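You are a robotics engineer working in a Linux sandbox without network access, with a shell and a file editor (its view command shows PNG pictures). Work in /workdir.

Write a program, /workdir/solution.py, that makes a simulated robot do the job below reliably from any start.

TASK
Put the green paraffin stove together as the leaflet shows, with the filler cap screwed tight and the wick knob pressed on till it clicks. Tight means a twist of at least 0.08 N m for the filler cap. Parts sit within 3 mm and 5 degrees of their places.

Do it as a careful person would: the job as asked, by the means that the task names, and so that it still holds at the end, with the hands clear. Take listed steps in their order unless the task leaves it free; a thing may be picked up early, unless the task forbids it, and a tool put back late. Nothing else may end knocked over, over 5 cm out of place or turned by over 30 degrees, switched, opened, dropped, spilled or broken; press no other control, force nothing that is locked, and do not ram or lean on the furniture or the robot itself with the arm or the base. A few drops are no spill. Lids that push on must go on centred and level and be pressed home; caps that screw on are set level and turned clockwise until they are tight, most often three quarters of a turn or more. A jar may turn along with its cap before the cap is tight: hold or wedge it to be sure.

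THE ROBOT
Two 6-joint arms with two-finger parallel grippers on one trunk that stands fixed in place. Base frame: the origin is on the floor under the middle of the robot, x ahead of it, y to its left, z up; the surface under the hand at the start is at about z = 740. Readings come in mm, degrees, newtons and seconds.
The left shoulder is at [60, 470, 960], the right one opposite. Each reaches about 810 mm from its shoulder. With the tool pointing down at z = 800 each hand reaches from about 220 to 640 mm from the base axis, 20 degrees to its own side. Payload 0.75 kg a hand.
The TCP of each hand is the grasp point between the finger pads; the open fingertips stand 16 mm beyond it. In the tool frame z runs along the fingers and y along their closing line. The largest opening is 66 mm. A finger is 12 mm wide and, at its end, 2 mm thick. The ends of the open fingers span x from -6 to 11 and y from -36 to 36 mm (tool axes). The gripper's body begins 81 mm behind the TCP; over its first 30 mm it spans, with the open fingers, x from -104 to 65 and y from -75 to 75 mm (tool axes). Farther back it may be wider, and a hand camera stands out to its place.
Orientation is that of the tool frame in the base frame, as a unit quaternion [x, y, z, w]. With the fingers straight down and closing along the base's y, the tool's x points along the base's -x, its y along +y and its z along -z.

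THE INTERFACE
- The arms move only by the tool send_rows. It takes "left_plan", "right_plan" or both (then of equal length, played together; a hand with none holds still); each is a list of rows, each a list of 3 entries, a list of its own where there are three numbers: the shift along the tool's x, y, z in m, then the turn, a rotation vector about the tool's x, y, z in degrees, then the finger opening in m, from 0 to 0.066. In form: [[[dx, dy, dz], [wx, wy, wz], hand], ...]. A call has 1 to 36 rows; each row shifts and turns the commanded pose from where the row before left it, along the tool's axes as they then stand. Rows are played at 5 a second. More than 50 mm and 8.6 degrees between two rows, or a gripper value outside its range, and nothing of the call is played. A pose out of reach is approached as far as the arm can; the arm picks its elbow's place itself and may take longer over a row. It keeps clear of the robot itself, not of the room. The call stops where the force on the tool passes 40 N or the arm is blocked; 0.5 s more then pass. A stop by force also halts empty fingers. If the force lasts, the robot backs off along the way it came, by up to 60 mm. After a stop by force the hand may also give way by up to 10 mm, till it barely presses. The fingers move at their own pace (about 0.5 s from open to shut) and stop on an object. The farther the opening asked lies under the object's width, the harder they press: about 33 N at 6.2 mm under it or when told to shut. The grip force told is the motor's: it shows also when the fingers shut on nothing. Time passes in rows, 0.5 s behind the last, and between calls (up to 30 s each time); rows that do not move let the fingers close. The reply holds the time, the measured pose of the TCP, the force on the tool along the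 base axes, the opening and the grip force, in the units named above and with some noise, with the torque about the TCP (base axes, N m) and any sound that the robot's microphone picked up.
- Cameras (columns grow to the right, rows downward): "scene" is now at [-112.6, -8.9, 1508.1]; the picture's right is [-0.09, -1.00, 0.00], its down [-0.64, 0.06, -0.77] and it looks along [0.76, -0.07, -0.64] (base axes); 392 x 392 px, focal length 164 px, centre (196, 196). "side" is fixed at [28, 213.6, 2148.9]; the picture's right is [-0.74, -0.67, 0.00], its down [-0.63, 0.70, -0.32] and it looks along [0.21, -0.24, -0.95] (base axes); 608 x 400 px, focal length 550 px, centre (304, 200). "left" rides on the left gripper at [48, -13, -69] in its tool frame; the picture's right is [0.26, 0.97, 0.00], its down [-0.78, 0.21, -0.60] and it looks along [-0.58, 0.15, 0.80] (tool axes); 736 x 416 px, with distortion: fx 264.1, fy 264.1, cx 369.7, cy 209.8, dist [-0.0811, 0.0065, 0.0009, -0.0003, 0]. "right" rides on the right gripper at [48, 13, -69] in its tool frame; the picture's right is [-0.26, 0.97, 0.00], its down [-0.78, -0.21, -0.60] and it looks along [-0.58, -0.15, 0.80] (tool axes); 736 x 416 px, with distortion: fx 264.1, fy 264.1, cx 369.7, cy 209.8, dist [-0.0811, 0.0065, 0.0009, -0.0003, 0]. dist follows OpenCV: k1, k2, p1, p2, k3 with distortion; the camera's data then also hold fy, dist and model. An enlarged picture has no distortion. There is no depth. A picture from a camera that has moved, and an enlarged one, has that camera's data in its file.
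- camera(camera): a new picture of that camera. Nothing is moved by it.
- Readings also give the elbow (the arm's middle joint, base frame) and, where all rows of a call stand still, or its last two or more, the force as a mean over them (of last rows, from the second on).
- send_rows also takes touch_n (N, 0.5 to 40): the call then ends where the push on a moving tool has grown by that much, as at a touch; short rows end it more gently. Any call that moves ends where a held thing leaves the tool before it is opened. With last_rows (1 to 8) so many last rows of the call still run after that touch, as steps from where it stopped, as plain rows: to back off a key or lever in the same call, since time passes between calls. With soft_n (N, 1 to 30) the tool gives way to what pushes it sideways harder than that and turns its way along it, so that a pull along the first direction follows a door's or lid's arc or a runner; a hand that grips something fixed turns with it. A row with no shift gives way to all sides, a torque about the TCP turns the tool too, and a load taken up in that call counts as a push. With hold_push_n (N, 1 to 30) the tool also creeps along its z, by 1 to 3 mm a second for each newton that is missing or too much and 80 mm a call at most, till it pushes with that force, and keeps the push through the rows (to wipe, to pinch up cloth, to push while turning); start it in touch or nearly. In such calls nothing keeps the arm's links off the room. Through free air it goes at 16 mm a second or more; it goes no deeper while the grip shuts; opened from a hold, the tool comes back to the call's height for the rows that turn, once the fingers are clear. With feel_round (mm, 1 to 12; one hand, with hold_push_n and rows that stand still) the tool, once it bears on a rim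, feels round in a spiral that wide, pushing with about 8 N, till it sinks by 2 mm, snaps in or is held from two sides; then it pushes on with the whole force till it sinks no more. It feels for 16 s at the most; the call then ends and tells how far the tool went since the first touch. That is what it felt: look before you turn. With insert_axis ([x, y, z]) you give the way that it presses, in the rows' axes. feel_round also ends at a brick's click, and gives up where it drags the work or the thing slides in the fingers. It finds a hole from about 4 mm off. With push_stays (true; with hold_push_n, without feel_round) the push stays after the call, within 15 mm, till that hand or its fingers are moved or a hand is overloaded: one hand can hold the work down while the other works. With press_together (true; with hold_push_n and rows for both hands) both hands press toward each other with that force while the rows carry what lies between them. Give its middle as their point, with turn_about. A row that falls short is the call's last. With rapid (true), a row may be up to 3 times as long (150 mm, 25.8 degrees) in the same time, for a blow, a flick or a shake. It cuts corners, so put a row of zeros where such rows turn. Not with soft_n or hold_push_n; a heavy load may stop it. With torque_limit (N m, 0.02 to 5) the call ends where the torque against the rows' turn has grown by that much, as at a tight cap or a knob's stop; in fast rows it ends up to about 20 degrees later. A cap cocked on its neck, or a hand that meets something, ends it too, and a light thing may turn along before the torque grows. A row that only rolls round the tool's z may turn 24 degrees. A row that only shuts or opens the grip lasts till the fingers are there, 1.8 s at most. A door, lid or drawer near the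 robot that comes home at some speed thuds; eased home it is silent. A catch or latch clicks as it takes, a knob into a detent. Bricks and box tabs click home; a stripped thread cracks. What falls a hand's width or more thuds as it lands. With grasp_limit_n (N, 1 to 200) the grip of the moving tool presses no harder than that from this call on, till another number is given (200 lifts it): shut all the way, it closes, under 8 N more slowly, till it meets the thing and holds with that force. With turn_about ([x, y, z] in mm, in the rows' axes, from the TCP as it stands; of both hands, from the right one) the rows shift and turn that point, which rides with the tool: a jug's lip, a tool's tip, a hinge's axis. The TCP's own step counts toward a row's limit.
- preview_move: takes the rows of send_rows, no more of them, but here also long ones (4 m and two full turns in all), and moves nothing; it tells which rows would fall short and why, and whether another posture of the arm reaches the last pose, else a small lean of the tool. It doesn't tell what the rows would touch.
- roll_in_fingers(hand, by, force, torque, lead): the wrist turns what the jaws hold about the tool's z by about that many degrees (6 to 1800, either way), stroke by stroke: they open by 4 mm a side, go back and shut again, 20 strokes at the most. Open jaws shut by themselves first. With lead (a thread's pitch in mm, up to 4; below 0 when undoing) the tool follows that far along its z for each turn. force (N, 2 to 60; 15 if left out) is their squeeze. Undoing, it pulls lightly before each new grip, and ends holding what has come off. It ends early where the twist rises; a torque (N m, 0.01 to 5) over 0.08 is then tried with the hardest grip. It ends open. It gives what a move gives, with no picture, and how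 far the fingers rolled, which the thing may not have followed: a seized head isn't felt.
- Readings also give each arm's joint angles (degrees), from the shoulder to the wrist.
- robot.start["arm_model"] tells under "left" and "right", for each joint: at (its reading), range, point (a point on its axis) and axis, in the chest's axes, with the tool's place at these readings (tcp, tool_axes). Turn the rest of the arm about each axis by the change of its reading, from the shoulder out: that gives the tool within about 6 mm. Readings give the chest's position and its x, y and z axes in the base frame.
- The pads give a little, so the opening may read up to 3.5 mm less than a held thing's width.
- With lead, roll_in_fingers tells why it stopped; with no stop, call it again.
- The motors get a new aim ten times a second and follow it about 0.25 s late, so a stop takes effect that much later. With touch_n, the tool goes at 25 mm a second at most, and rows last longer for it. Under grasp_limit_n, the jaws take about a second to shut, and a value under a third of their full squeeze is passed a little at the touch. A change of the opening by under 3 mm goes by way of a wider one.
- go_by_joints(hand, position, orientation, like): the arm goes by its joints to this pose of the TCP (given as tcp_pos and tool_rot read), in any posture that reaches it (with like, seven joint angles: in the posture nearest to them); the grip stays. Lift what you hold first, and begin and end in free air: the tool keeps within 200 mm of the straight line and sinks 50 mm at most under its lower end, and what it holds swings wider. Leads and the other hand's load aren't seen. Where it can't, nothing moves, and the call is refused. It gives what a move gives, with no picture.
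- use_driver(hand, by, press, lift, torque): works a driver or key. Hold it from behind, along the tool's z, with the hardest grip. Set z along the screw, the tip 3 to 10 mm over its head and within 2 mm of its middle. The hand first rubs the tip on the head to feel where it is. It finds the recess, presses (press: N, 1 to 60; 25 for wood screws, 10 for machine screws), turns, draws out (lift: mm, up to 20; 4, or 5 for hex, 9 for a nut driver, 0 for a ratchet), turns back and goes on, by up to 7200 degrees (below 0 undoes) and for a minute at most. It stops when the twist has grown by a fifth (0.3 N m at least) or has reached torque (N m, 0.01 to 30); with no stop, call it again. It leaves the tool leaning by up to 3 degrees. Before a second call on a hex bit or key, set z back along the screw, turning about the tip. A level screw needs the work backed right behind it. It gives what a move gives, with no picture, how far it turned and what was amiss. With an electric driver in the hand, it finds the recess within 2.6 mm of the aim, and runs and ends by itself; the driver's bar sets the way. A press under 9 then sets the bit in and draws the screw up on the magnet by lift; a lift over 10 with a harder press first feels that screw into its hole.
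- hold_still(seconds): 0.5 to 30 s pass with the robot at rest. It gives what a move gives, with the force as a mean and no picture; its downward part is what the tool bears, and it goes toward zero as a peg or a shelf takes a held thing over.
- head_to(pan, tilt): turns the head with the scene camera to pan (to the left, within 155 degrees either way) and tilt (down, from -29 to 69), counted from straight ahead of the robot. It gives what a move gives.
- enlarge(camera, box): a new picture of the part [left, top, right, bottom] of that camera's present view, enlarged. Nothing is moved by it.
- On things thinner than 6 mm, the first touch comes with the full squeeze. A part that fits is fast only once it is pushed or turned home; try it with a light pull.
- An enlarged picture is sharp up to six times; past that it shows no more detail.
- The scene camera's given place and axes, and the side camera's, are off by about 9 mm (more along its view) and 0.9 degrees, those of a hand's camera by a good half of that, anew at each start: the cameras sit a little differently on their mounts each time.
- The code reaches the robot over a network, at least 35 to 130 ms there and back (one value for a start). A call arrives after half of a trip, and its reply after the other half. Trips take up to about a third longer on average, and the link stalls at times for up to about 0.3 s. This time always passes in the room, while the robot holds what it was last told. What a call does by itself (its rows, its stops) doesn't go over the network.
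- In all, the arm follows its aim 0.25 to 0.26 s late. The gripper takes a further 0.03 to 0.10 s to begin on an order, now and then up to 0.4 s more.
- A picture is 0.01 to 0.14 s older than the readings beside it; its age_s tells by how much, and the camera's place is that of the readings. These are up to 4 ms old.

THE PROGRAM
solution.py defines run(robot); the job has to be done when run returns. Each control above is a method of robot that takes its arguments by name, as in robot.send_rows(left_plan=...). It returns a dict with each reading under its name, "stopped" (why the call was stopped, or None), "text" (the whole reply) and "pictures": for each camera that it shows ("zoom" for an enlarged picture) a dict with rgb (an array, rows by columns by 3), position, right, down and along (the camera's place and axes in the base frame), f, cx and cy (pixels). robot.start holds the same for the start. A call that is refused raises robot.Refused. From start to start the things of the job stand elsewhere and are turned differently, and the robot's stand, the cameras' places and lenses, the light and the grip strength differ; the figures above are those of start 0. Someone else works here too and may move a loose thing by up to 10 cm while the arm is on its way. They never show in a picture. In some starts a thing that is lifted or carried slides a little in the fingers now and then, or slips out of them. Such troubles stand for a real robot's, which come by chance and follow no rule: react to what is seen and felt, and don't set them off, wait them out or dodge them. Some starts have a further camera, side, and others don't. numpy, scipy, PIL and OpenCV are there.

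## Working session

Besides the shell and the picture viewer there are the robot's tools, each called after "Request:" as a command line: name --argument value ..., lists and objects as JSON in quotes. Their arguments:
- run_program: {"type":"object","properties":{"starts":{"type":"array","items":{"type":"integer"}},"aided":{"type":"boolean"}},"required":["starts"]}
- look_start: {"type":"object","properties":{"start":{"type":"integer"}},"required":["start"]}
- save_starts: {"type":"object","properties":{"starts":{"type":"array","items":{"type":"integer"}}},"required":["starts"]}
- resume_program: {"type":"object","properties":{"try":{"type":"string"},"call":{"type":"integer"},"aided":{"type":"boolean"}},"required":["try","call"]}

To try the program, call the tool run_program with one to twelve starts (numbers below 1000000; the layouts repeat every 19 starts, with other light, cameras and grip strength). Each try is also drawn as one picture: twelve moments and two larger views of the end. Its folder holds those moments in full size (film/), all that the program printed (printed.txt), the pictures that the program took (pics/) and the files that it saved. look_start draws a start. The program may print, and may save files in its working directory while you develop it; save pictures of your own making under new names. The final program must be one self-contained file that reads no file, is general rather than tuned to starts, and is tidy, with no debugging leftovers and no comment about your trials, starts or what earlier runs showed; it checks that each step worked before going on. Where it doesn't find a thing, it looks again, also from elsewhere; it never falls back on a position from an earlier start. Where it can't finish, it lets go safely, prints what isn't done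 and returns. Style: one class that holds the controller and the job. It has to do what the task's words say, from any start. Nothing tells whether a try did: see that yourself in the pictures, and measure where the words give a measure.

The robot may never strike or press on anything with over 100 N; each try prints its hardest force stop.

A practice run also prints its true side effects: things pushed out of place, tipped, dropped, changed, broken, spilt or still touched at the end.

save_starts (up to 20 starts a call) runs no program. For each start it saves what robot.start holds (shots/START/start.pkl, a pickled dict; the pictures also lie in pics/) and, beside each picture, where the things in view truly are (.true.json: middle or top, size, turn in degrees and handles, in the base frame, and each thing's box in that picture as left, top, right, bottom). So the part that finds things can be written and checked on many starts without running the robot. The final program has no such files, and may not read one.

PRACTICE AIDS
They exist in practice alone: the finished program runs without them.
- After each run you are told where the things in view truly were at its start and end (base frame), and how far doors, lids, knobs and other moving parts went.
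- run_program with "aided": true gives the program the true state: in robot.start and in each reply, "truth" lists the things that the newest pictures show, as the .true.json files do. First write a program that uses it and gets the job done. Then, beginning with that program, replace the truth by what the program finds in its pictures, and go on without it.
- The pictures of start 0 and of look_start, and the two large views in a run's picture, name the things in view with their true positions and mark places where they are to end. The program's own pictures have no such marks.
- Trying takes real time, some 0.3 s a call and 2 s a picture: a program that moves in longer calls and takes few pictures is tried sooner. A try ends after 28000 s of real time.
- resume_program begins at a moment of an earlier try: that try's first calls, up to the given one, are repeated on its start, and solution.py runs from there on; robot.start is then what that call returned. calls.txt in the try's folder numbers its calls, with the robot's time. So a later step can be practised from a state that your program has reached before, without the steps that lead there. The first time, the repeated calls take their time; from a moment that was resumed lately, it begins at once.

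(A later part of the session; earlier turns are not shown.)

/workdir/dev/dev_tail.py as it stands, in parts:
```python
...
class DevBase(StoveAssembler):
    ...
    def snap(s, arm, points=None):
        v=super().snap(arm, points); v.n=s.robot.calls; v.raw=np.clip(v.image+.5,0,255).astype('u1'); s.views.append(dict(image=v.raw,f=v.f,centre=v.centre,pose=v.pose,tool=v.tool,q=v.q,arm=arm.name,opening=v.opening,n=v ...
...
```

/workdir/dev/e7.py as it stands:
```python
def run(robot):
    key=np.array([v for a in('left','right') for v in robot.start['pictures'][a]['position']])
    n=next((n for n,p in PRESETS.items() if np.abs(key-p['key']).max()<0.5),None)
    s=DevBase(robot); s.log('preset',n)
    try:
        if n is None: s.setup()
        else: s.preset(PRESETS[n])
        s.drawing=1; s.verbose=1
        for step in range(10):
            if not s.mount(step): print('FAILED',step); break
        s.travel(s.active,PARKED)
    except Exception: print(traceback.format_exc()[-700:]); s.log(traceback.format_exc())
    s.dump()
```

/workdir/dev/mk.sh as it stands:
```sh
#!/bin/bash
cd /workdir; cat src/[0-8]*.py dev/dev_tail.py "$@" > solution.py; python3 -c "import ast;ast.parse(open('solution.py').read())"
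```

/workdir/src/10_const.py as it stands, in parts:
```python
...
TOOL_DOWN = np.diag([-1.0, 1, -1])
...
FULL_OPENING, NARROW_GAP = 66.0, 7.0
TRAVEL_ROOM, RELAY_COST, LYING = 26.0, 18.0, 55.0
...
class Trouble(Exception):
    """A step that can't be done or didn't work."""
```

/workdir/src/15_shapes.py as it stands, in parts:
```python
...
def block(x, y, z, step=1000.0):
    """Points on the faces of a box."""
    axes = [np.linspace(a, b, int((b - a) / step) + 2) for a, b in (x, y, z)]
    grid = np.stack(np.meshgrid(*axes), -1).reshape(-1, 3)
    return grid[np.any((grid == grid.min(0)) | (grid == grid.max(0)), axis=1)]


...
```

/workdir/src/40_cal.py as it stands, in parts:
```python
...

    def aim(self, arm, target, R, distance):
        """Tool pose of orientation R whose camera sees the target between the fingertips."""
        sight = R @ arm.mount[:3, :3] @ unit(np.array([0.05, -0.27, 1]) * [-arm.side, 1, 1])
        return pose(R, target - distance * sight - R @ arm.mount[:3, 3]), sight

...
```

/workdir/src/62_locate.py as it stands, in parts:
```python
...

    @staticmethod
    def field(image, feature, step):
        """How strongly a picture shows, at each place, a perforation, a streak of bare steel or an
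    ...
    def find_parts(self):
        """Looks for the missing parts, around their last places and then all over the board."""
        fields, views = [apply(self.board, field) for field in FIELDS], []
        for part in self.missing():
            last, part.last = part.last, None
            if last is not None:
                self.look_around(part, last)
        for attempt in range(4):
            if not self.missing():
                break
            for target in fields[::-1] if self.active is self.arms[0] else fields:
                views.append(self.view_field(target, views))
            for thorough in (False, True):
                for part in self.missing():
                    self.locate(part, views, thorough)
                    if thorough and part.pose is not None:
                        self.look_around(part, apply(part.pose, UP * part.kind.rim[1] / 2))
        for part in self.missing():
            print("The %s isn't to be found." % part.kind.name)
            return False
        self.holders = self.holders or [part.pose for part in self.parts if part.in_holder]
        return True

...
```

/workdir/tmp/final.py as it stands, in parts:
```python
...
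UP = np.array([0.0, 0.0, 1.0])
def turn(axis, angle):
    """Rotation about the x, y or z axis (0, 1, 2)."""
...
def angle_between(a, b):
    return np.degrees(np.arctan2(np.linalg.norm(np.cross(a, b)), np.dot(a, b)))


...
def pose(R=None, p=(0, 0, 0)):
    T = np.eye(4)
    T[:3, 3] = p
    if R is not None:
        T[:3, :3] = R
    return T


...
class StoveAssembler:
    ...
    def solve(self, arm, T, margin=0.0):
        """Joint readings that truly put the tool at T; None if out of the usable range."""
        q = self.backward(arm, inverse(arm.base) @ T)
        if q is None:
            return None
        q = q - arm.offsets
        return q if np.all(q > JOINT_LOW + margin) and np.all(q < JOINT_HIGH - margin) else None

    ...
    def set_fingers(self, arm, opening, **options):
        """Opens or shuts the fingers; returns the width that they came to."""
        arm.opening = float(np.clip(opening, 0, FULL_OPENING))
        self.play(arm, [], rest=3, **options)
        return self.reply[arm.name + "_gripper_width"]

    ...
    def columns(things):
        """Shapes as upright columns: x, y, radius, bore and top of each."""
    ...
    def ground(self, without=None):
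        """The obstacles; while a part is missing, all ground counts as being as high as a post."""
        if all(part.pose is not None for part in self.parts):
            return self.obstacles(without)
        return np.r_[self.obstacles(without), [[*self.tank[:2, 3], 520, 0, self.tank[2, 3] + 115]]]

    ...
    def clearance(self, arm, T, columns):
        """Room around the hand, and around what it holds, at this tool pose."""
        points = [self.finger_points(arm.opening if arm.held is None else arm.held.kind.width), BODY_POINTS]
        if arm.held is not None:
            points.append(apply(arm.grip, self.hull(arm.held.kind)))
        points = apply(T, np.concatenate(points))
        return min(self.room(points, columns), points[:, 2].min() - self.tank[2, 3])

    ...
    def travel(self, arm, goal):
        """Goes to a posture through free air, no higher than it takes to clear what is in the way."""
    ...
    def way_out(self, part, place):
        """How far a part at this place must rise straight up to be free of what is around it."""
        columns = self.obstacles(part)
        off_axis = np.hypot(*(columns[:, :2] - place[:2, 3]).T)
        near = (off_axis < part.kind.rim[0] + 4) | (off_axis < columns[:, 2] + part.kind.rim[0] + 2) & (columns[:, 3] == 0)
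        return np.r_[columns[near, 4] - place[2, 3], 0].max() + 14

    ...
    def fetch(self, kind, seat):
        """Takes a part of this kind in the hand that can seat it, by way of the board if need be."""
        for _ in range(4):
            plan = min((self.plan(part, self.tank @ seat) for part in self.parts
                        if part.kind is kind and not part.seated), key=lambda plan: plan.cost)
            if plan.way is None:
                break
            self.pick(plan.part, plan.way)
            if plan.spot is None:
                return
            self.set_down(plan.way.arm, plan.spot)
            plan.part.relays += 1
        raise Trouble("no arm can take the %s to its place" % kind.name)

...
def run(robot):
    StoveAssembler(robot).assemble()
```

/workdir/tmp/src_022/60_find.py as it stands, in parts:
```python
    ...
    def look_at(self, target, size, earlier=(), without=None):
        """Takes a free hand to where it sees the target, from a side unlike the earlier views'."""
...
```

```bash
cd /workdir && python3 - <<'E'
import ast,re,collections
p='src/50_plan.py'; s=open(p).read()
old="        near = (off_axis < part.kind.rim[0] + 4) | (off_axis < columns[:, 2] + part.kind.rim[0] + 2) & (columns[:, 3] == 0)\n"
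new="        near = off_axis < part.kind.rim[0] + np.maximum(4, (columns[:, 2] + 2) * (columns[:, 3] == 0))\n"
assert old in s
open(p,'w').write(s.replace(old,new))
import subprocess
subprocess.run('cat src/*.py > tmp/final.py',shell=True)
src=open('tmp/final.py').read()
t=ast.parse(src)
names=collections.Counter(re.findall(r'[A-Za-z_]\w*',src))
for n in ast.walk(t):
    if isinstance(n,(ast.FunctionDef,ast.ClassDef)) and names[n.name]<2: print('unused def',n.name)
    if isinstance(n,ast.Name) and isinstance(n.ctx,ast.Store) and names[n.id]<2: print('unused name',n.id,n.lineno)
    if isinstance(n,ast.keyword) and n.arg and names[n.arg]<2: print('kw once',n.arg,n.lineno)
# unused locals / args
for f in ast.walk(t):
    if isinstance(f,ast.FunctionDef):
        loads={n.id for n in ast.walk(f) if isinstance(n,ast.Name) and isinstance(n.ctx,ast.Load)}
        stores={n.id for n in ast.walk(f) if isinstance(n,ast.Name) and isinstance(n.ctx,ast.Store)}|{a.arg for a in f.args.args}
        u=stores-loads-{'_'}
        if u: print(f.name,u)
E
grep -n "without" tmp/final.py | head -30; grep -n "look_at(" tmp/final.py
```

```text
unused def __init__
kw once borderMode 480
kw once indexing 612
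kw once rcond 407
kw once borderType 1103
kw once atol 1011
kw once torque_limit 1492
aim {'self'}
find_parts {'attempt'}
744:    def things(self, without=None):
746:        things = [(TANK_SHAPE, self.tank)] if without is not TANK_SHAPE else []
748:                         if part.pose is not None and part is not without]
756:    def obstacles(self, without=None):
758:        return self.columns(self.things(without) + [(CHOCKS, self.board)] + [(HOLDER, T) for T in self.holders])
773:    def ground(self, without=None):
776:            return self.obstacles(without)
777:        return np.r_[self.obstacles(without), [[*self.tank[:2, 3], 520, 0, self.tank[2, 3] + 115]]]
816:        """Path from a posture that lifts the tool without turning it, drawing in where the reach ends."""
981:    def look_at(self, target, size, earlier=(), without=None):
1001:                         for shape, S in self.things(without)) if without is not None else False
981:    def look_at(self, target, size, earlier=(), without=None):
1011:        arm = self.look_at(target, 105, [view for view in earlier if np.allclose(view.target, target, atol=30)])
```

```bash
cd /workdir && python3 - <<'E'
p='src/60_find.py'; s=open(p).read()
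a=s.index("    def look_at("); b=s.index("    @staticmethod\n    def own_spread")
new='''    def look_at(self, target, earlier):
        """Takes a free hand to where it sees the target, from a side unlike the earlier views'."""
        columns, choices = self.ground(), []
        for arm, roll, lean, distance in product((arm for arm in self.arms if arm.held is None),
                                                 (0, -35, 35, -70, 70, -110, 110), range(-30, 31, 10),
                                                 (278, 313, 348, 398, 458)):
            toward = np.degrees(np.arctan2(*(target - arm.shoulder)[1::-1]))
            T, sight = self.aim(arm, target, turn(2, toward + roll) @ turn(1, -lean) @ TOOL_DOWN, distance)
            q = self.solve(arm, T, 3)
            if q is not None:
                alike = sum(max(0, 1 - angle_between(sight, target - view.pose[:3, 3]) / 45) for view in earlier)
                choices.append((abs(angle_between(sight, -UP) - 15) / 20 + distance / 120 + 5 * alike
                                + abs(roll) / 200 + 0.8 * (arm is not self.active), arm, T, q))
        for _, arm, T, q in sorted(choices, key=lambda choice: choice[0]):
            if self.clearance(arm, T, columns) > TRAVEL_ROOM:
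                self.travel(arm, q)
                if arm.opening < FULL_OPENING:
                    self.set_fingers(arm, FULL_OPENING)
                return arm
        raise Trouble("no hand can get a look at a place")

    def view_field(self, target, earlier):
        """A picture of the ground around a target, from a side not yet used for it."""
        arm = self.look_at(target, [view for view in earlier if np.allclose(view.target, target, atol=30)])
        view = self.snap(arm, target + block((-105, 105), (-105, 105), (-25, 55)))
        view.target = target
        return view

'''
open(p,'w').write(s[:a]+new+s[b:])
p='src/40_cal.py'; s=open(p).read()
s=s.replace("    def aim(self, arm, target, R, distance):","    @staticmethod\n    def aim(arm, target, R, distance):")
open(p,'w').write(s)
p='src/62_locate.py'; s=open(p).read()
s=s.replace("for attempt in range(4):","for _ in range(4):")
open(p,'w').write(s)
E
grep -n "look_at\|def aim" dev/mock.py dev/dev_tail.py dev/e9.py; cat dev/mock.py | head -80
```

```text
# kinematic dry run of the job on the 19 layouts: no physics, no pictures
import sys,pickle,json,glob,time,traceback
exec(open('/workdir/dev/ld.py').read())
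class FakeRobot:
    Refused=ZeroDivisionError
    def __init__(s,start): s.start=start
class Mock(StoveAssembler):
    def __init__(s,n):
        st=pickle.load(open('/workdir/shots/%d/start.pkl'%n,'rb')); s.q={}; super().__init__(FakeRobot(st)); s.reply=dict(st,text='click'); s.t=0; s.calls=0; s.pics=0; s.notes=[]
        tr={}
        for f in glob.glob('/workdir/shots/%d/pics/*.true.json'%n):
            d=json.load(open(f))
            for t in (d if isinstance(d,list) else d['things']): tr[t['name'],tuple(t['centre'])]=t
        tk=next(t for t in tr.values() if t['name']=='stove tank'); s.tank=s.board=pose(p=[*tk['centre'][:2],752])
        for t in tr.values():
            if t['name'] in TRUE and TRUE[t['name']] is not POST:
                p=next(p for p in s.parts if p.kind is TRUE[t['name']]); p.pose=pose(turn(2,t['yaw']+(90 if p.kind is SUPPORT else 0)),[*t['centre'][:2],752])
        for p,x in zip([p for p in s.parts if p.kind is POST],(-95,-40,15)): p.pose=s.tank@pose(p=(x,-315,0)); s.holders.append(p.pose)
        for p in s.parts:
            if p.pose is None: p.pose=s.free_spots(p,p.kind.rim[0])[-1]; s.notes.append('invented '+p.kind.name)
        for a in s.arms: s.q[a.name]=PARKED.copy(); a.command=PARKED.copy()
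        s.active=s.arms[0]; s.turned=0
    def joints(s,arm): return s.q[arm.name] if arm.name in s.q else super().joints(arm)
    def lags(s,arm,q): return np.zeros(6),np.zeros(6)
    def play(s,arm,commands,rest=1,**o):
        P=[s.forward(arm,q) for q in [arm.command]+list(commands)]
        rows=sum(int(max(np.linalg.norm(d[:3])/48,np.linalg.norm(d[3:])/(8.4 if d[:5].any() else 23)))+1 for d in (difference(A,B).round(7) for A,B in zip(P,P[1:])))+rest
        s.t+=0.2*rows+0.6; s.calls+=1
        if len(commands): arm.command=commands[-1]; s.q[arm.name]=commands[-1].copy()
        s.reply.update({arm.name+'_gripper_width':max(arm.opening,s.width-1 if hasattr(s,'width') else 0),arm.name+'_ft_torque':[0,0,0.3*(s.turned>900)],arm.name+'_force':0,arm.name+'_grasp_force':0})
    def anchor(s,arm): pass
    def follow(s,arm,path,rest=1):
        col=s.obstacles(arm.held); c=[s.clearance(arm,s.tool(arm,q),col) for q in [s.joints(arm)]+path]; m=min(c)-min(c[0],c[-1],26)
        if m<-4: s.notes.append('<<tight %.0f>>'%m)
        super().follow(arm,path,rest)
    def snap(s,arm,points=None): s.pics+=1; s.t+=0.3; return Record(tool=s.tool(arm),pose=s.tool(arm)@arm.mount,arm=arm)
    def measure(s,part,view,guess,spread,reach=3): return Record(pose=guess,support=0.9,count=100)
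    def refine(s,shape,T,*a,**k): return Record(pose=T,support=0.7,count=100)
    def sink(s,arm,T,push=0): return super().sink(arm,T,0.01)
    def bear_down(s,arm,f): s.t+=1.2; s.clicked=True
    GRIP=LIMIT=1
    def roll(s,arm,angle,rows,*a,**k):
        s.turned+=max(angle,0)
        if angle>0 and arm.held is not None: arm.grip=pose(p=(0,0,angle*6.2/900))@arm.grip
        return super().roll(arm,angle,rows,*a,**k)
    def pick(s,part,way):
        s.width=part.kind.width; s.notes.append('%s:%s%d/%.0f'%(part.kind.name.split()[-1][:4] if 'sleeve' not in part.kind.name else part.kind.name[:4],way.arm.name[0],way.lean,way.cost)); super().pick(part,way)
    def enter(s,arm,T):
        s.notes[-1]+='(e%.0f)'%s.reach(arm,lifted(T,arm.held.kind.entry+8))[2]; return super().enter(arm,T)
    def set_down(s,arm,spot): s.notes[-1]+='*'; super().set_down(arm,spot)
    def log(s,*a):
        if a[0] in('TROUBLE','FAILED'): s.notes.append('!!'+str(a[1]))
    def fit(s,*a):
        try: super().fit(*a)
        except Trouble as t: s.notes.append('!!'+str(t)); raise
if __name__=='__main__':
  import io,contextlib
  for n in [int(a) for a in sys.argv[1:]] or range(19):
    t0=time.time(); s=Mock(n)
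    with contextlib.redirect_stdout(io.StringIO()):
        for s.step in range(10):
            if not s.mount(s.step): s.notes.append('FAILED'); break
    print(n,s.tank[:2,3],'%.0fs %dcalls %dpics cpu%.0f'%(s.t,s.calls,s.pics,time.time()-t0),' '.join(s.notes),flush=True)
```

```bash
cd /workdir && cp -r src tmp/src_023 && dev/mk.sh tmp/presets.py dev/e7.py && timeout 300 python3 dev/mock.py 3 8
```

```text
3 [425.  70.] 692s 460calls 96pics cpu49 cap:r0/3* cap:l0/4(e81) knob:r15/8(e47) narr:l10/4(e69) wide:l5/4(e61) spre:r30/11(e51) shie:r35/10(e64) post:r0/3* post:l15/5(e51) post:r0/3* post:l0/3(e76) post:r10/4(e47) supp:l0/4(e59)
8 [425. 120.] 674s 466calls 96pics cpu58 cap:l0/10(e93) knob:l10/7(e55) narr:l0/3(e68) wide:l0/3(e68) spre:l25/8(e95) shie:r0/3* shie:l0/4(e70) post:r0/3* post:l10/4(e55) post:r0/3* post:l0/3(e87) post:r25/6(e56) supp:l0/3(e73)
```

Request:
run_program --starts '[20,22,27,30,34,36,62,61]' --aided true

```text
start 20: the program ran to its end; ended at 930 s after 703 calls; force stops 0; side effects: none; picture: runs/023_start20/film.png
truly, at the start (base frame, mm): narrow burner sleeve middle [358.0, 168.0, 791.0], turned 59.0 degrees; wide burner sleeve middle [302.0, 309.0, 789.0], turned 42.0 degrees; flame spreader middle [525.0, -327.0, 764.0], turned -117.0 degrees; heat shield middle [492.0, -168.0, 791.0], turned 115.0 degrees; stove post middle [330.0, -295.0, 808.0], turned -90.0 degrees; stove post middle [385.0, -295.0, 808.0], turned -90.0 degrees; stove post middle [440.0, -295.0, 808.0], turned -90.0 degrees; pot support middle [506.0, 348.0, 763.0], turned 126.0 degrees; filler cap middle [378.0, -235.0, 759.0], turned 103.0 degrees; wick knob middle [314.0, -222.0, 761.0], turned -113.0 degrees; stove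 tank middle [425.0, 20.0, 796.0], turned -90.0 degrees; stove work board middle [445.0, 20.0, 756.0], turned -90.0 degrees
truly, at the end (base frame, mm): narrow burner sleeve middle [424.0, 19.0, 865.0], turned 49.0 degrees; wide burner sleeve middle [424.0, 19.0, 863.0], turned 26.0 degrees; flame spreader middle [423.0, 19.0, 908.0], turned -78.0 degrees; heat shield middle [423.0, 19.0, 857.0], turned 143.0 degrees; stove post middle [386.0, 82.0, 868.0], turned 151.0 degrees; stove post middle [389.0, -43.0, 869.0], turned -71.0 degrees; stove post middle [496.0, 21.0, 868.0], turned 152.0 degrees; pot support middle [425.0, 19.0, 924.0], turned 151.0 degrees; filler cap middle [342.0, 18.0, 823.0], turned 45.0 degrees; wick knob middle [467.0, -51.0, 828.0], turned -126.0 degrees
wide sleeve: the left arm was stopped: stopped in row 1 (left hand): the held thing left the tool; the commanded pose is now the measured one

start 22: the program ran to its end; ended at 1125 s after 798 calls; force stops 0; side effects: none; picture: runs/023_start22/film.png
truly, at the start (base frame, mm): narrow burner sleeve middle [570.0, 147.0, 791.0], turned 177.0 degrees; wide burner sleeve middle [307.0, 249.0, 789.0], turned 1.0 degrees; flame spreader middle [429.0, -161.0, 764.0], turned 108.0 degrees; heat shield middle [567.0, -140.0, 791.0], turned 171.0 degrees; stove post middle [330.0, -245.0, 808.0], turned -90.0 degrees; stove post middle [385.0, -245.0, 808.0], turned -90.0 degrees; stove post middle [440.0, -245.0, 808.0], turned -90.0 degrees; pot support middle [509.0, 374.0, 763.0], turned -56.0 degrees; filler cap middle [360.0, -129.0, 759.0], turned 96.0 degrees; wick knob middle [521.0, -236.0, 761.0], turned 94.0 degrees; stove tank middle [425.0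, 70.0, 796.0], turned -90.0 degrees; stove work board middle [445.0, 70.0, 756.0], turned -90.0 degrees
truly, at the end (base frame, mm): narrow burner sleeve middle [425.0, 70.0, 865.0], turned 158.0 degrees; wide burner sleeve middle [424.0, 70.0, 863.0], turned 8.0 degrees; flame spreader middle [425.0, 70.0, 908.0], turned -114.0 degrees; heat shield middle [424.0, 71.0, 857.0], turned -167.0 degrees; stove post middle [496.0, 70.0, 868.0], turned 63.0 degrees; stove post middle [388.0, 8.0, 868.0], turned -63.0 degrees; stove post middle [388.0, 133.0, 868.0], turned -32.0 degrees; pot support middle [425.0, 70.0, 923.0], turned -90.0 degrees; filler cap middle [342.0, 70.0, 823.0], turned 1.0 degrees; wick knob middle [465.0, -2.0, 828.0], turned 18.0 degrees
filler cap: the right arm was stopped: stopped in row 16 (right hand): the held thing left the tool; the commanded pose is now the measured one
filler cap: the filler cap is no longer where it was seen
wide sleeve: the left arm was stopped: stopped in row 12 (left hand): the held thing left the tool; the commanded pose is now the measured one
wide sleeve: the left arm was stopped: stopped in row 7 (left hand): the held thing left the tool; the commanded pose is now the measured one

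start 27: the program ran to its end; ended at 1086 s after 756 calls; force stops 0; side effects: none; picture: runs/023_start27/film.png
truly, at the start (base frame, mm): narrow burner sleeve middle [358.0, 290.0, 791.0], turned -5.0 degrees; wide burner sleeve middle [292.0, 369.0, 789.0], turned 167.0 degrees; flame spreader middle [338.0, -128.0, 764.0], turned 63.0 degrees; heat shield middle [528.0, -151.0, 791.0], turned -65.0 degrees; stove post middle [330.0, -195.0, 808.0], turned -90.0 degrees; stove post middle [385.0, -195.0, 808.0], turned -90.0 degrees; stove post middle [440.0, -195.0, 808.0], turned -90.0 degrees; pot support middle [518.0, 348.0, 763.0], turned 16.0 degrees; filler cap middle [295.0, -62.0, 759.0], turned -57.0 degrees; wick knob middle [291.0, 49.0, 761.0], turned 179.0 degrees; stove tank middle [425.0, 120.0, 796.0], turned -90.0 degrees; stove work board middle [445.0, 120.0, 756.0], turned -90.0 degrees
truly, at the end (base frame, mm): narrow burner sleeve middle [424.0, 121.0, 865.0], turned -12.0 degrees; wide burner sleeve middle [425.0, 120.0, 863.0], turned 149.0 degrees; flame spreader middle [425.0, 121.0, 908.0], turned 86.0 degrees; heat shield middle [425.0, 121.0, 857.0], turned -64.0 degrees; stove post middle [496.0, 120.0, 868.0], turned -13.0 degrees; stove post middle [388.0, 59.0, 868.0], turned -73.0 degrees; stove post middle [389.0, 184.0, 868.0], turned -37.0 degrees; pot support middle [425.0, 120.0, 923.0], turned 29.0 degrees; filler cap middle [342.0, 122.0, 823.0], turned 98.0 degrees; wick knob middle [465.0, 48.0, 828.0], turned 73.0 degrees
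wick knob: the wick knob is no longer where it was seen

start 30: the program ran to its end; ended at 912 s after 655 calls; force stops 0; side effects: none; picture: runs/023_start30/film.png
truly, at the start (base frame, mm): narrow burner sleeve middle [284.0, 130.0, 791.0], turned 26.0 degrees; wide burner sleeve middle [332.0, 262.0, 789.0], turned -13.0 degrees; flame spreader middle [377.0, -211.0, 764.0], turned -39.0 degrees; heat shield middle [571.0, -317.0, 791.0], turned -105.0 degrees; stove post middle [330.0, -345.0, 808.0], turned -90.0 degrees; stove post middle [385.0, -345.0, 808.0], turned -90.0 degrees; stove post middle [440.0, -345.0, 808.0], turned -90.0 degrees; pot support middle [503.0, 295.0, 763.0], turned 67.0 degrees; filler cap middle [303.0, -236.0, 759.0], turned -142.0 degrees; wick knob middle [478.0, -331.0, 761.0], turned -73.0 degrees; stove tank middle [425.0, -30.0, 796.0], turned -90.0 degrees; stove work board middle [445.0, -30.0, 756.0], turned -90.0 degrees
truly, at the end (base frame, mm): narrow burner sleeve middle [424.0, -30.0, 865.0], turned 9.0 degrees; wide burner sleeve middle [423.0, -29.0, 863.0], turned -176.0 degrees; flame spreader middle [423.0, -29.0, 908.0], turned -25.0 degrees; heat shield middle [423.0, -29.0, 857.0], turned -74.0 degrees; stove post middle [388.0, -93.0, 868.0], turned -66.0 degrees; stove post middle [387.0, 32.0, 868.0], turned -61.0 degrees; stove post middle [495.0, -30.0, 868.0], turned -68.0 degrees; pot support middle [424.0, -29.0, 923.0], turned -89.0 degrees; filler cap middle [341.0, -31.0, 823.0], turned 21.0 degrees; wick knob middle [465.0, -102.0, 828.0], turned 150.0 degrees

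start 34: the program ran to its end; ended at 1168 s after 826 calls; force stops 0; side effects: none; picture: runs/023_start34/film.png
truly, at the start (base frame, mm): narrow burner sleeve middle [424.0, -56.0, 791.0], turned 167.0 degrees; wide burner sleeve middle [362.0, 353.0, 789.0], turned 140.0 degrees; flame spreader middle [345.0, -57.0, 764.0], turned -5.0 degrees; heat shield middle [631.0, -96.0, 791.0], turned 169.0 degrees; stove post middle [380.0, -195.0, 808.0], turned -90.0 degrees; stove post middle [435.0, -195.0, 808.0], turned -90.0 degrees; stove post middle [490.0, -195.0, 808.0], turned -90.0 degrees; pot support middle [538.0, 433.0, 763.0], turned -2.0 degrees; filler cap middle [585.0, -225.0, 759.0], turned -141.0 degrees; wick knob middle [520.0, -239.0, 761.0], turned -38.0 degrees; stove tank middle [475.0, 120.0, 796.0], turned -90.0 degrees; stove work board middle [495.0, 120.0, 756.0], turned -90.0 degrees
truly, at the end (base frame, mm): narrow burner sleeve middle [475.0, 119.0, 865.0], turned -177.0 degrees; wide burner sleeve middle [475.0, 119.0, 863.0], turned 127.0 degrees; flame spreader middle [475.0, 118.0, 908.0], turned 12.0 degrees; heat shield middle [475.0, 119.0, 857.0], turned 176.0 degrees; stove post middle [441.0, 182.0, 869.0], turned -93.0 degrees; stove post middle [437.0, 58.0, 868.0], turned -72.0 degrees; stove post middle [547.0, 117.0, 868.0], turned -40.0 degrees; pot support middle [474.0, 120.0, 923.0], turned 28.0 degrees; filler cap middle [393.0, 122.0, 823.0], turned 136.0 degrees; wick knob middle [514.0, 46.0, 828.0], turned -124.0 degrees
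post: the post is no longer where it was seen

start 36: the program ran to its end; ended at 1245 s after 895 calls; force stops 0; side effects: none; picture: runs/023_start36/film.png
truly, at the start (base frame, mm): narrow burner sleeve middle [283.0, 228.0, 791.0], turned -93.0 degrees; wide burner sleeve middle [288.0, 358.0, 789.0], turned -113.0 degrees; flame spreader middle [603.0, 138.0, 764.0], turned -25.0 degrees; heat shield middle [552.0, -131.0, 791.0], turned -60.0 degrees; stove post middle [330.0, -195.0, 808.0], turned -90.0 degrees; stove post middle [385.0, -195.0, 808.0], turned -90.0 degrees; stove post middle [440.0, -195.0, 808.0], turned -90.0 degrees; pot support middle [507.0, 406.0, 763.0], turned 23.0 degrees; filler cap middle [293.0, -128.0, 759.0], turned 109.0 degrees; wick knob middle [429.0, -91.0, 761.0], turned 156.0 degrees; stove tank middle [425.0, 120.0, 796.0], turned -90.0 degrees; stove work board middle [445.0, 120.0, 756.0], turned -90.0 degrees
truly, at the end (base frame, mm): narrow burner sleeve middle [424.0, 120.0, 865.0], turned -88.0 degrees; wide burner sleeve middle [424.0, 120.0, 863.0], turned -131.0 degrees; flame spreader middle [424.0, 120.0, 908.0], turned -14.0 degrees; heat shield middle [424.0, 120.0, 857.0], turned -28.0 degrees; stove post middle [386.0, 59.0, 868.0], turned -78.0 degrees; stove post middle [390.0, 183.0, 868.0], turned -52.0 degrees; stove post middle [496.0, 118.0, 868.0], turned -19.0 degrees; pot support middle [423.0, 121.0, 923.0], turned 28.0 degrees; filler cap middle [342.0, 122.0, 823.0], turned 66.0 degrees; wick knob middle [463.0, 47.0, 828.0], turned 160.0 degrees
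flame spreader: the left arm was stopped: stopped in row 9 (left hand): the held thing left the tool; the commanded pose is now the measured one
flame spreader: the flame spreader is no longer where it was seen
pot support: the left arm was stopped: stopped in row 12 (left hand): the held thing left the tool; the commanded pose is now the measured one

start 62: the program ran to its end; ended at 1137 s after 803 calls; force stops 0; side effects: none; picture: runs/023_start62/film.png
truly, at the start (base frame, mm): narrow burner sleeve middle [359.0, 275.0, 791.0], turned -94.0 degrees; wide burner sleeve middle [295.0, 418.0, 789.0], turned 6.0 degrees; flame spreader middle [301.0, -126.0, 764.0], turned 153.0 degrees; heat shield middle [571.0, -147.0, 791.0], turned 169.0 degrees; stove post middle [330.0, -195.0, 808.0], turned -90.0 degrees; stove post middle [385.0, -195.0, 808.0], turned -90.0 degrees; stove post middle [440.0, -195.0, 808.0], turned -90.0 degrees; pot support middle [450.0, 440.0, 763.0], turned 171.0 degrees; filler cap middle [577.0, 73.0, 759.0], turned -4.0 degrees; wick knob middle [286.0, 129.0, 761.0], turned 19.0 degrees; stove tank middle [425.0, 120.0, 796.0], turned -90.0 degrees; stove work board middle [445.0, 120.0, 756.0], turned -90.0 degrees
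truly, at the end (base frame, mm): narrow burner sleeve middle [424.0, 121.0, 865.0], turned -100.0 degrees; wide burner sleeve middle [424.0, 121.0, 863.0], turned -24.0 degrees; flame spreader middle [424.0, 121.0, 908.0], turned -177.0 degrees; heat shield middle [425.0, 121.0, 857.0], turned -155.0 degrees; stove post middle [496.0, 120.0, 868.0], turned -31.0 degrees; stove post middle [387.0, 59.0, 868.0], turned -78.0 degrees; stove post middle [389.0, 184.0, 868.0], turned -61.0 degrees; pot support middle [425.0, 120.0, 923.0], turned 149.0 degrees; filler cap middle [342.0, 122.0, 823.0], turned -87.0 degrees; wick knob middle [465.0, 49.0, 828.0], turned -29.0 degrees

start 61: the program ran to its end; ended at 1025 s after 764 calls; force stops 0; side effects: none; picture: runs/023_start61/film.png
truly, at the start (base frame, mm): narrow burner sleeve middle [310.0, 309.0, 791.0], turned -84.0 degrees; wide burner sleeve middle [332.0, 471.0, 789.0], turned -19.0 degrees; flame spreader middle [293.0, -131.0, 764.0], turned -77.0 degrees; heat shield middle [410.0, -83.0, 791.0], turned 142.0 degrees; stove post middle [330.0, -195.0, 808.0], turned -90.0 degrees; stove post middle [385.0, -195.0, 808.0], turned -90.0 degrees; stove post middle [440.0, -195.0, 808.0], turned -90.0 degrees; pot support middle [494.0, 411.0, 763.0], turned -180.0 degrees; filler cap middle [610.0, -119.0, 759.0], turned -108.0 degrees; wick knob middle [295.0, -195.0, 761.0], turned -81.0 degrees; stove tank middle [425.0, 120.0, 796.0], turned -90.0 degrees; stove work board middle [445.0, 120.0, 756.0], turned -90.0 degrees
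truly, at the end (base frame, mm): narrow burner sleeve middle [424.0, 120.0, 865.0], turned -92.0 degrees; wide burner sleeve middle [424.0, 121.0, 863.0], turned -62.0 degrees; flame spreader middle [423.0, 120.0, 908.0], turned -59.0 degrees; heat shield middle [425.0, 119.0, 857.0], turned -180.0 degrees; stove post middle [387.0, 58.0, 868.0], turned -78.0 degrees; stove post middle [389.0, 183.0, 868.0], turned -55.0 degrees; stove post middle [496.0, 119.0, 868.0], turned -14.0 degrees; pot support middle [423.0, 120.0, 923.0], turned 149.0 degrees; filler cap middle [342.0, 121.0, 823.0], turned -1.0 degrees; wick knob middle [465.0, 47.0, 828.0], turned -28.0 degrees
```

```bash
cd /workdir; for r in runs/023_*; do echo == $r; grep -E "TROUBLE|ENTER False|HOME (False|True clicked True)|SAID|STROKE True|LOCATE.*True|^\[[0-9 ]*\] cal" $r/log.txt | cut -c1-220; done
```

```text
== runs/023_start20
[56 133] cal [430.65  21.93 752.12] [0.5 1.  0.7 0.7 1.3 1.  0.8 1.2 1.  1.5 1.2 1.  1.5 1.1 1.4 1.7 0.6 1.1 0.9 1.  1.2 0.9 1.2 1.1 0.8 0.8]
[170] SAID send_rows ['stopped in row 7 (right hand): the torque grew by the amount asked; the commanded pose is now the measured one']
[176 345] STROKE True
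[217 392] ENTER False [ 0.46  0.08 15.99] tilt 0.4
[238] SAID send_rows ['heard: snap']
[238 408] HOME True clicked True [-0.98 -1.03  0.33]
[298] SAID send_rows ['stopped in row 1 (left hand): the held thing left the tool; the commanded pose is now the measured one']
[299 480] TROUBLE the left arm was stopped: stopped in row 1 (left hand): the held thing left the tool; the commanded pose is now the measured one
[310 495] LOCATE wide sleeve True 2 [307.77 310.47 752.02] [0. 0. 1.] 
== runs/023_start22
[56 129] cal [430.67  66.22 751.22] [1.8 2.6 2.  2.5 0.8 1.4 3.2 3.6 1.3 1.5 0.8 2.4 2.4 1.  0.8 1.1 1.  1.  1.1 0.8 1.2 1.  1.1 0.8 1.6 1.2]
[91] SAID send_rows ['stopped in row 16 (right hand): the held thing left the tool; the commanded pose is now the measured one']
[92 223] TROUBLE the right arm was stopped: stopped in row 16 (right hand): the held thing left the tool; the commanded pose is now the measured one
[103 240] LOCATE filler cap True 2 [ 359.97 -106.56  751.16] [0. 0. 1.] 
[105 250] TROUBLE the filler cap is no longer where it was seen
[116 266] LOCATE filler cap True 2 [ 430.71 -109.55  751.14] [-0.  0.  1.] 
[249] SAID send_rows ['stopped in row 6 (left hand): the torque grew by the amount asked; the commanded pose is now the measured one']
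[255 468] STROKE True
[299] SAID send_rows ['heard: snap']
[299 524] HOME True clicked True [-0.95 -0.77 -0.62]
[368] SAID send_rows ['stopped in row 12 (left hand): the held thing left the tool; the commanded pose is now the measured one']
[369 606] TROUBLE the left arm was stopped: stopped in row 12 (left hand): the held thing left the tool; the commanded pose is now the measured one
[381 622] LOCATE wide sleeve True 2 [348.26 215.03 751.14] [0. 0. 1.] 
[396] SAID send_rows ['stopped in row 7 (left hand): the held thing left the tool; the commanded pose is now the measured one']
[397 643] TROUBLE the left arm was stopped: stopped in row 7 (left hand): the held thing left the tool; the commanded pose is now the measured one
[409 660] LOCATE wide sleeve True 2 [349.53 216.64 751.1 ] [-0. -0.  1.] 
== runs/023_start27
[56 131] cal [425.24 115.95 751.83] [1.3 1.1 1.  0.7 0.8 1.  0.6 1.1 0.9 0.7 0.8 1.5 1.3 1.3 1.  0.7 2.2 1.2 0.8 1.4 0.9 0.8 2.  1. ]
[166 333] STROKE True
[176 346] TROUBLE the wick knob is no longer where it was seen
[186 363] LOCATE wick knob True 2 [341.37 -11.08 751.78] [-0. -0.  1.] 
[224] SAID send_rows ['heard: snap']
[224 414] HOME True clicked True [-0.26  0.08  1.21]
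[268 464] ENTER False [ 0.45 -0.24  6.49] tilt 0.3
== runs/023_start30
[56 142] cal [423.43 -27.65 751.9 ] [1.  1.1 1.7 1.1 0.6 0.6 1.  0.4 0.6 0.7 1.5 0.7 1.1 1.2 1.  0.4 0.9 1.1 0.8 0.8 1.2 0.8 1.  0.7 1.1 0.8]
[160] SAID send_rows ['stopped in row 7 (right hand): the torque grew by the amount asked; the commanded pose is now the measured one']
[166 335] STROKE True
[213] SAID send_rows ['heard: snap']
[213 397] HOME True clicked True [-0.56 -0.29  1.08]
[457 676] ENTER False [ 0.4  -0.25 29.08] tilt 0.6
== runs/023_start34
[56 134] cal [471.06 120.46 751.89] [0.5 1.1 0.5 1.1 1.2 0.7 1.2 0.8 0.8 1.2 1.6 0.8 1.  1.7 1.6 1.4 0.9 1.2 0.7 1.2 1.3 1.1 1.3 1.4 1.8 0.7]
[201] SAID send_rows ['stopped in row 7 (left hand): the torque grew by the amount asked; the commanded pose is now the measured one']
[207 388] STROKE True
[260] SAID send_rows ['heard: snap']
[260 453] HOME True clicked True [ 0.61  0.5  -0.63]
[697 985] TROUBLE the post is no longer where it was seen
[708 1004] LOCATE post True 2 None 
== runs/023_start36
[56 133] cal [418.92 127.93 751.22] [7.8 2.1 2.7 1.5 3.6 1.5 2.6 1.6 1.4 2.8 6.5 1.9 1.9 1.3 0.7 0.5 0.9 0.7 0.9 1.1 1.  0.9 1.5 1.  1.1 1. ]
[192] SAID send_rows ['stopped in row 6 (left hand): the torque grew by the amount asked; the commanded pose is now the measured one']
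[198 388] STROKE True
[250] SAID send_rows ['heard: snap']
[250 441] HOME True clicked True [-0.16 -0.33  0.06]
[363] SAID send_rows ['stopped in row 9 (left hand): the held thing left the tool; the commanded pose is now the measured one']
[364 562] TROUBLE the left arm was stopped: stopped in row 9 (left hand): the held thing left the tool; the commanded pose is now the measured one
[376 579] LOCATE flame spreader True 2 [579.75 141.38 751.09] [ 0. -0.  1.] 
[378 597] TROUBLE the flame spreader is no longer where it was seen
[389 613] LOCATE flame spreader True 2 [562.14 163.14 751.27] [ 0. -0.  1.] 
[717 1038] ENTER False [-0.05 -0.18 21.97] tilt 0.3
[835] SAID send_rows ['stopped in row 12 (left hand): the held thing left the tool; the commanded pose is now the measured one']
[836 1169] TROUBLE the left arm was stopped: stopped in row 12 (left hand): the held thing left the tool; the commanded pose is now the measured one
[848 1185] LOCATE pot support True 2 [492.81 374.47 750.68] [-0.  0.  1.] 
== runs/023_start61
[55 133] cal [424.69 120.46 752.22] [1.2 1.4 0.6 1.1 0.7 1.5 0.7 0.7 1.6 1.8 2.2 1.1 1.4 1.4 1.6 0.8 1.  1.2 0.3 1.1 0.8 0.5 0.8 1.3 1.1 0.7]
[204] SAID send_rows ['stopped in row 7 (left hand): the torque grew by the amount asked; the commanded pose is now the measured one']
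[210 383] STROKE True
[251] SAID send_rows ['heard: snap']
[251 434] HOME True clicked True [-0.79 -0.56 -0.13]
[293 484] ENTER False [ 1.45 -1.68  5.59] tilt 0.5
== runs/023_start62
[56 132] cal [419.39 123.01 751.12] [1.2 1.8 0.9 0.3 0.5 0.7 2.2 1.2 0.7 1.4 3.8 1.8 1.3 1.3 1.6 0.9 0.5 0.7 1.2 1.  1.3 1.2 0.7 1.2 0.7 1. ]
[230 411] STROKE True
[273] SAID send_rows ['heard: snap']
[273 461] HOME True clicked True [-1.28  1.96  0.7 ]
```

```bash
cd /workdir && grep -v "step miss" runs/023_start34/log.txt | awk -F'[][ ]' '$2>=655 && $2<=790' | cut -c1-200; ls runs/023_start34 | grep -E "o0(6[89]|70)"
```

```text
[655 934] held POST pic 655 sup 0.74/106 d [ 0.1  0.2  0.5  0.2 -0.2 -0. ] tilt 0.4
[655 934] picked width 10.5 30.4 grip [  3.73   0.65 102.74]
[655 934] MARK held7x real 1854
[657 941] held POST pic 657 sup 0.81/106 d [-0.1  0.   0.2 -0.   0.  -0. ] tilt 0.2
[658 941] fit TANK pic 658 sup 0.63/155 d [-0.1  0.1  0.3  0.1  0.1  0.1] tilt 0.1
[680 959] ENTER True [-0.19 -0.03  2.19] tilt 0.3
[682 961] SINK from [-0.19 -0.03  2.19] to [ 0.87 -0.54 -0.34] F [3.6, -1.6, 11.1]
[683 961] held POST pic 683 sup 0.70/85 d [-0.   0.   0.1  0.2  0.   0. ] tilt 0.4
[683 961] HOME True clicked False [ 0.76 -0.16 -0.28]
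[693 972] fit POST pic 693 sup 0.91/120 d [-0.5  0.7 -0.5 -0.3  0.2  0. ] tilt 0.2
[694 972] fit TANK pic 694 sup 0.80/130 d [ 0.3  0.   0.3  0.1  0.1 -0. ] tilt 0.1
[694 972] INSPECT post [-0.2   0.04 -0.4 ] tilt 0.2
[694 972] MOUNTED 7 True
[694 972] MARK part8 real 1945
[694 972] PICK post right [ 0.  0. 88.] 30 192.0 at [ 375.09 -197.31  751.9 ] tilt 0 cost 11
[697 985] fit POST pic 697 sup 0.13/101 d [ 2.2  2.8 -0.5  0.1  0.1  0. ] tilt 0.2
[697 985] TROUBLE the post is no longer where it was seen
[708 1004] LOCATE post True 2 None 
[727 1048] LOCATE post False 9 [ 431.16 -194.85  751.88] [-0. -0.  1.] 
[727 1048] PICK post right [ 0.  0. 88.] 25 36.0 at [ 431.16 -194.85  751.88] tilt 0 cost 6
[730 1061] fit POST pic 730 sup 0.83/102 d [ 0.4  0.1 -0.3  0.1 -0.   0. ] tilt 0.1
[739 1070] fit POST pic 739 sup 0.79/102 d [ 0.3 -0.2 -0.1 -0.1 -0.   0. ] tilt 0.1
[751 1080] held POST pic 751 sup 0.79/121 d [ 0.   0.   0.   0.  -0.5  0. ] tilt 0.6
[751 1080] picked width 10.5 30.3 grip [36.08 -0.55 93.96]
[751 1080] MARK held8 real 2112
[753 1087] held POST pic 753 sup 0.85/121 d [-0.4 -0.2  0.2  0.1  0.1 -0. ] tilt 0.2
[754 1087] fit TANK pic 754 sup 0.75/174 d [-0.2  0.  -0.  -0.  -0.  -0.1] tilt 0.0
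[769 1100] ENTER True [0.2  0.67 2.69] tilt 0.1
[771 1102] SINK from [0.2  0.67 2.69] to [ 0.98  1.01 -0.41] F [5.6, 7.4, 7.8]
[772 1102] held POST pic 772 sup 0.89/93 d [-0.3 -0.1  0.2 -0.4  0.3 -0. ] tilt 0.2
[772 1102] HOME True clicked False [ 0.45  0.15 -0.23]
[782 1113] fit POST pic 782 sup 0.92/105 d [-0.8 -0.8  0.2  0.2 -0.1 -0. ] tilt 0.0
[783 1113] fit TANK pic 783 sup 0.79/162 d [ 0.1 -0.2 -0.3  0.  -0.  -0. ] tilt 0.0
[783 1113] INSPECT post [-0.25 -0.44 -0.04] tilt 0.0
[783 1113] MOUNTED 8 True
[783 1113] MARK part9 real 2187
[783 1113] PICK pot support left [-40.   0.  12.] 0 240 at [534.22 433.75 752.26] tilt 0 cost 4
[786 1123] fit SUPPORT pic 786 sup 0.68/305 d [-0.2  0.2 -0.3  0.1  0.1  0.3] tilt 0.1
o0683_POST.jpg
o0693_POST.jpg
o0694_TANK.jpg
o0697_POST.jpg
```

```bash
cd /workdir && grep -v "step miss" runs/023_start36/log.txt | head -60 | cut -c1-200
```

```text
wall 02:51:56
[0 0] preset None
[56 133] cal [418.92 127.93 751.22] [7.8 2.1 2.7 1.5 3.6 1.5 2.6 1.6 1.4 2.8 6.5 1.9 1.9 1.3 0.7 0.5 0.9 0.7 0.9 1.1 1.  0.9 1.5 1.  1.1 1. ]
[56 133] [[-0.3  0.3  0.2 -2.5  3.  -2.1  2.   2.9 -7.2 -0.2 -0.1 -0.   0.1 -1.3  0.4  0.4 -0.3  0. ]
 [ 0.5 -0.2  0.2  1.2 -1.1  0.2  0.4  2.5  0.5 -0.4 -0.  -0.5 -0.1  1.3 -0.4  0.1  0.1  0. ]]
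[56 133] MARK cal real 206
[56 133] MARK part0 real 206
[75 171] LOCATE pot support False 9 [496.96 415.73 750.85] [-0.  0.  1.] 
[75 171] LOCATE heat shield False 9 [ 549.33 -121.38  751.4 ] [ 0. -0.  1.] 
[75 171] LOCATE wide sleeve False 9 [278.41 364.18 751.17] [0. 0. 1.] 
[75 171] LOCATE flame spreader False 9 [596.52 148.54 751.23] [0. 0. 1.] 
[75 171] LOCATE narrow sleeve False 9 [275.33 233.64 751.06] [-0.  0.  1.] 
[75 171] LOCATE filler cap False 9 [ 290.78 -122.1   751.16] [-0.  0.  1.] 
[75 171] LOCATE wick knob False 9 [426.41 -83.17 751.17] [-0. -0.  1.] 
[75 171] LOCATE post False 9 [ 328.79 -188.56  751.19] [-0. -0.  1.] 
[75 171] LOCATE post False 9 [ 438.51 -186.84  751.22] [ 0. -0.  1.] 
[75 171] LOCATE post False 9 [ 383.7  -187.91  751.23] [-0. -0.  1.] 
[75 171] MARK survey real 313
[75 171] PICK filler cap right [-2.7  0.   7. ] 0 72.0 at [ 290.78 -122.1   751.16] tilt 0 cost 3
[78 204] fit CAP pic 78 sup 0.64/72 d [-0.3 -0.4  0.3  0.   0.  -0. ] tilt 0.0
[85 210] fit CAP pic 85 sup 0.66/72 d [-0.1 -0.1  0.2  0.   0.  -0. ] tilt 0.1
[92 217] held CAP pic 92 sup 0.72/64 d [-0.   0.1 -0.   0.1  0.3  0. ] tilt 0.4
[92 217] picked width 28.8 28.3 grip [ 0.01  0.12 21.05]
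[92 217] MARK held0 real 366
[92 217] RELAY [294.3  -43.   751.22] [0. 0. 1.]
[95 228] held CAP pic 95 sup 0.75/64 d [-0.  -0.   0.1 -0.3  0.1 -0. ] tilt 0.3
[100 233] SINK from [1.08 0.71 4.73] to [2.97 1.54 0.15] F [-3.2, -3.6, 8.0]
[107 242] PICK filler cap left [-2.7  0.   7. ] 0 144.0 at [297.27 -41.46 751.38] tilt 1 cost 4
[111 262] fit CAP pic 111 sup 0.63/73 d [ 0.2  0.2 -0.5  0.1 -0.   0. ] tilt 0.5
[118 269] fit CAP pic 118 sup 0.75/73 d [ 0.5 -0.2 -0.4  0.  -0.   0. ] tilt 0.5
[123 273] held CAP pic 123 sup 0.73/66 d [-0.4  0.2 -0.1  0.7  0.3 -0. ] tilt 0.7
[123 273] picked width 29.1 27.9 grip [ 0.03  0.01 21.99]
[123 273] MARK held0x real 435
[126 286] held CAP pic 126 sup 0.75/65 d [ 0.1  0.  -0.  -0.  -0.1  0. ] tilt 0.5
[127 286] fit TANK pic 127 sup 0.81/249 d [-0.5  0.2 -0.8  0.   0.  -0.1] tilt 0.0
[140 297] ENTER True [-0.79 -0.54  1.88] tilt 0.1
[141 298] SINK from [-0.79 -0.54  1.88] to [-0.97 -0.55 -0.67] F [-3.5, 5.0, 7.3]
[142 298] held CAP pic 142 sup 0.77/65 d [ 0.1 -0.1  0.  -0.   0.1 -0. ] tilt 0.1
[142 298] HOME True clicked False [-0.94 -0.66 -0.66]
[144 300]   bear 3 foot [-82.75   0.55  67.94] F [-0.9, 0.0, 12.3]
[145 304]   roll 56 q6 99.1 Mz -0.03 w 29.1 z 67.4
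[146 306]   roll 56 q6 43.5 Mz 0.12 w 29.1 z 66.9
[147 307]   roll 1 q6 42.2 Mz -0.03 w 29.1 z 66.9
[148 308]   roll 1 q6 41.7 Mz 0.07 w 29.1 z 66.9
[149 309]   roll 1 q6 40.4 Mz 0.0 w 29.1 z 66.9
[150 310]   roll 1 q6 39.6 Mz 0.01 w 29.1 z 66.7
[151 311]   roll 1 q6 38.8 Mz 0.09 w 29.1 z 66.7
[152 313]   roll 56 q6 -17.7 Mz -0.04 w 29.1 z 66.3
[153 316]   roll 56 q6 -73.8 Mz -0.04 w 29.1 z 66.0
[154 318]   roll 56 q6 -129.9 Mz -0.01 w 29.1 z 65.6
[155 320]   roll 35 q6 -165.2 Mz -0.03 w 29.1 z 65.4
[155 320] STROKE False
[158 326]   roll -330 q6 164.2 Mz 0.01 w 45.3 z 66.0
[159 326] fit CAP pic 159 sup 0.69/73 d [-1.4 -0.   0.9  0.   0.  -0. ] tilt 0.1
[163 331]   bear 3 foot [-83.97   1.96  65.61] F [-0.4, -1.4, 6.2]
[164 333]   roll 56 q6 109.3 Mz 0.06 w 29.4 z 65.4
[165 335]   roll 56 q6 53.3 Mz 0.02 w 29.4 z 65.1
[166 337]   roll 56 q6 -2.8 Mz 0.03 w 29.1 z 65.0
[167 339]   roll 56 q6 -58.9 Mz 0.09 w 29.1 z 64.6
[168 341]   roll 56 q6 -114.8 Mz 0.05 w 29.1 z 64.3
```

```bash
cd /workdir && grep -E "PICK post|LOCATE post|RELAY" runs/023_start34/log.txt | cut -c1-200; cat runs/023_start34/calls.txt | sed -n 694,699p | cut -c1-200
```

```text
[75 170] LOCATE post False 9 [ 486.51 -194.39  751.84] [-0. -0.  1.] 
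[75 170] LOCATE post False 9 [ 375.09 -197.31  751.9 ] [0. 0. 1.] 
[75 170] LOCATE post False 9 [ 376.28 -194.53  751.87] [-0. -0.  1.] 
[89 214] RELAY [343.91  11.41 751.89] [0. 0. 1.]
[436 641] RELAY [373.97 -66.5  751.89] [0. 0. 1.]
[505 723] PICK post right [ 0.  0. 88.] 10 36.0 at [ 486.51 -194.39  751.84] tilt 0 cost 4
[525 756] RELAY [335.02  50.52 751.89] [0. 0. 1.]
[540 775] PICK post left [ 0.  0. 88.] 15 276.0 at [334.7   50.85 750.99] tilt 0 cost 5
[590 838] PICK post right [ 0.  0. 88.] 0 72.0 at [ 376.28 -194.53  751.87] tilt 0 cost 17
[620 884] RELAY [335.     2.52 751.89] [0. 0. 1.]
[634 903] PICK post left [ 0.  0. 88.] 0 312.0 at [333.43  -0.69 751.16] tilt 1 cost 4
[694 972] PICK post right [ 0.  0. 88.] 30 192.0 at [ 375.09 -197.31  751.9 ] tilt 0 cost 11
[708 1004] LOCATE post True 2 None 
[727 1048] LOCATE post False 9 [ 431.16 -194.85  751.88] [-0. -0.  1.] 
[727 1048] PICK post right [ 0.  0. 88.] 25 36.0 at [ 431.16 -194.85  751.88] tilt 0 cost 6
694 972.7 s enlarge
695 977.5 s send_rows
696 984.6 s send_rows
697 984.7 s enlarge
698 986.5 s go_by_joints
699 987.6 s send_rows
```

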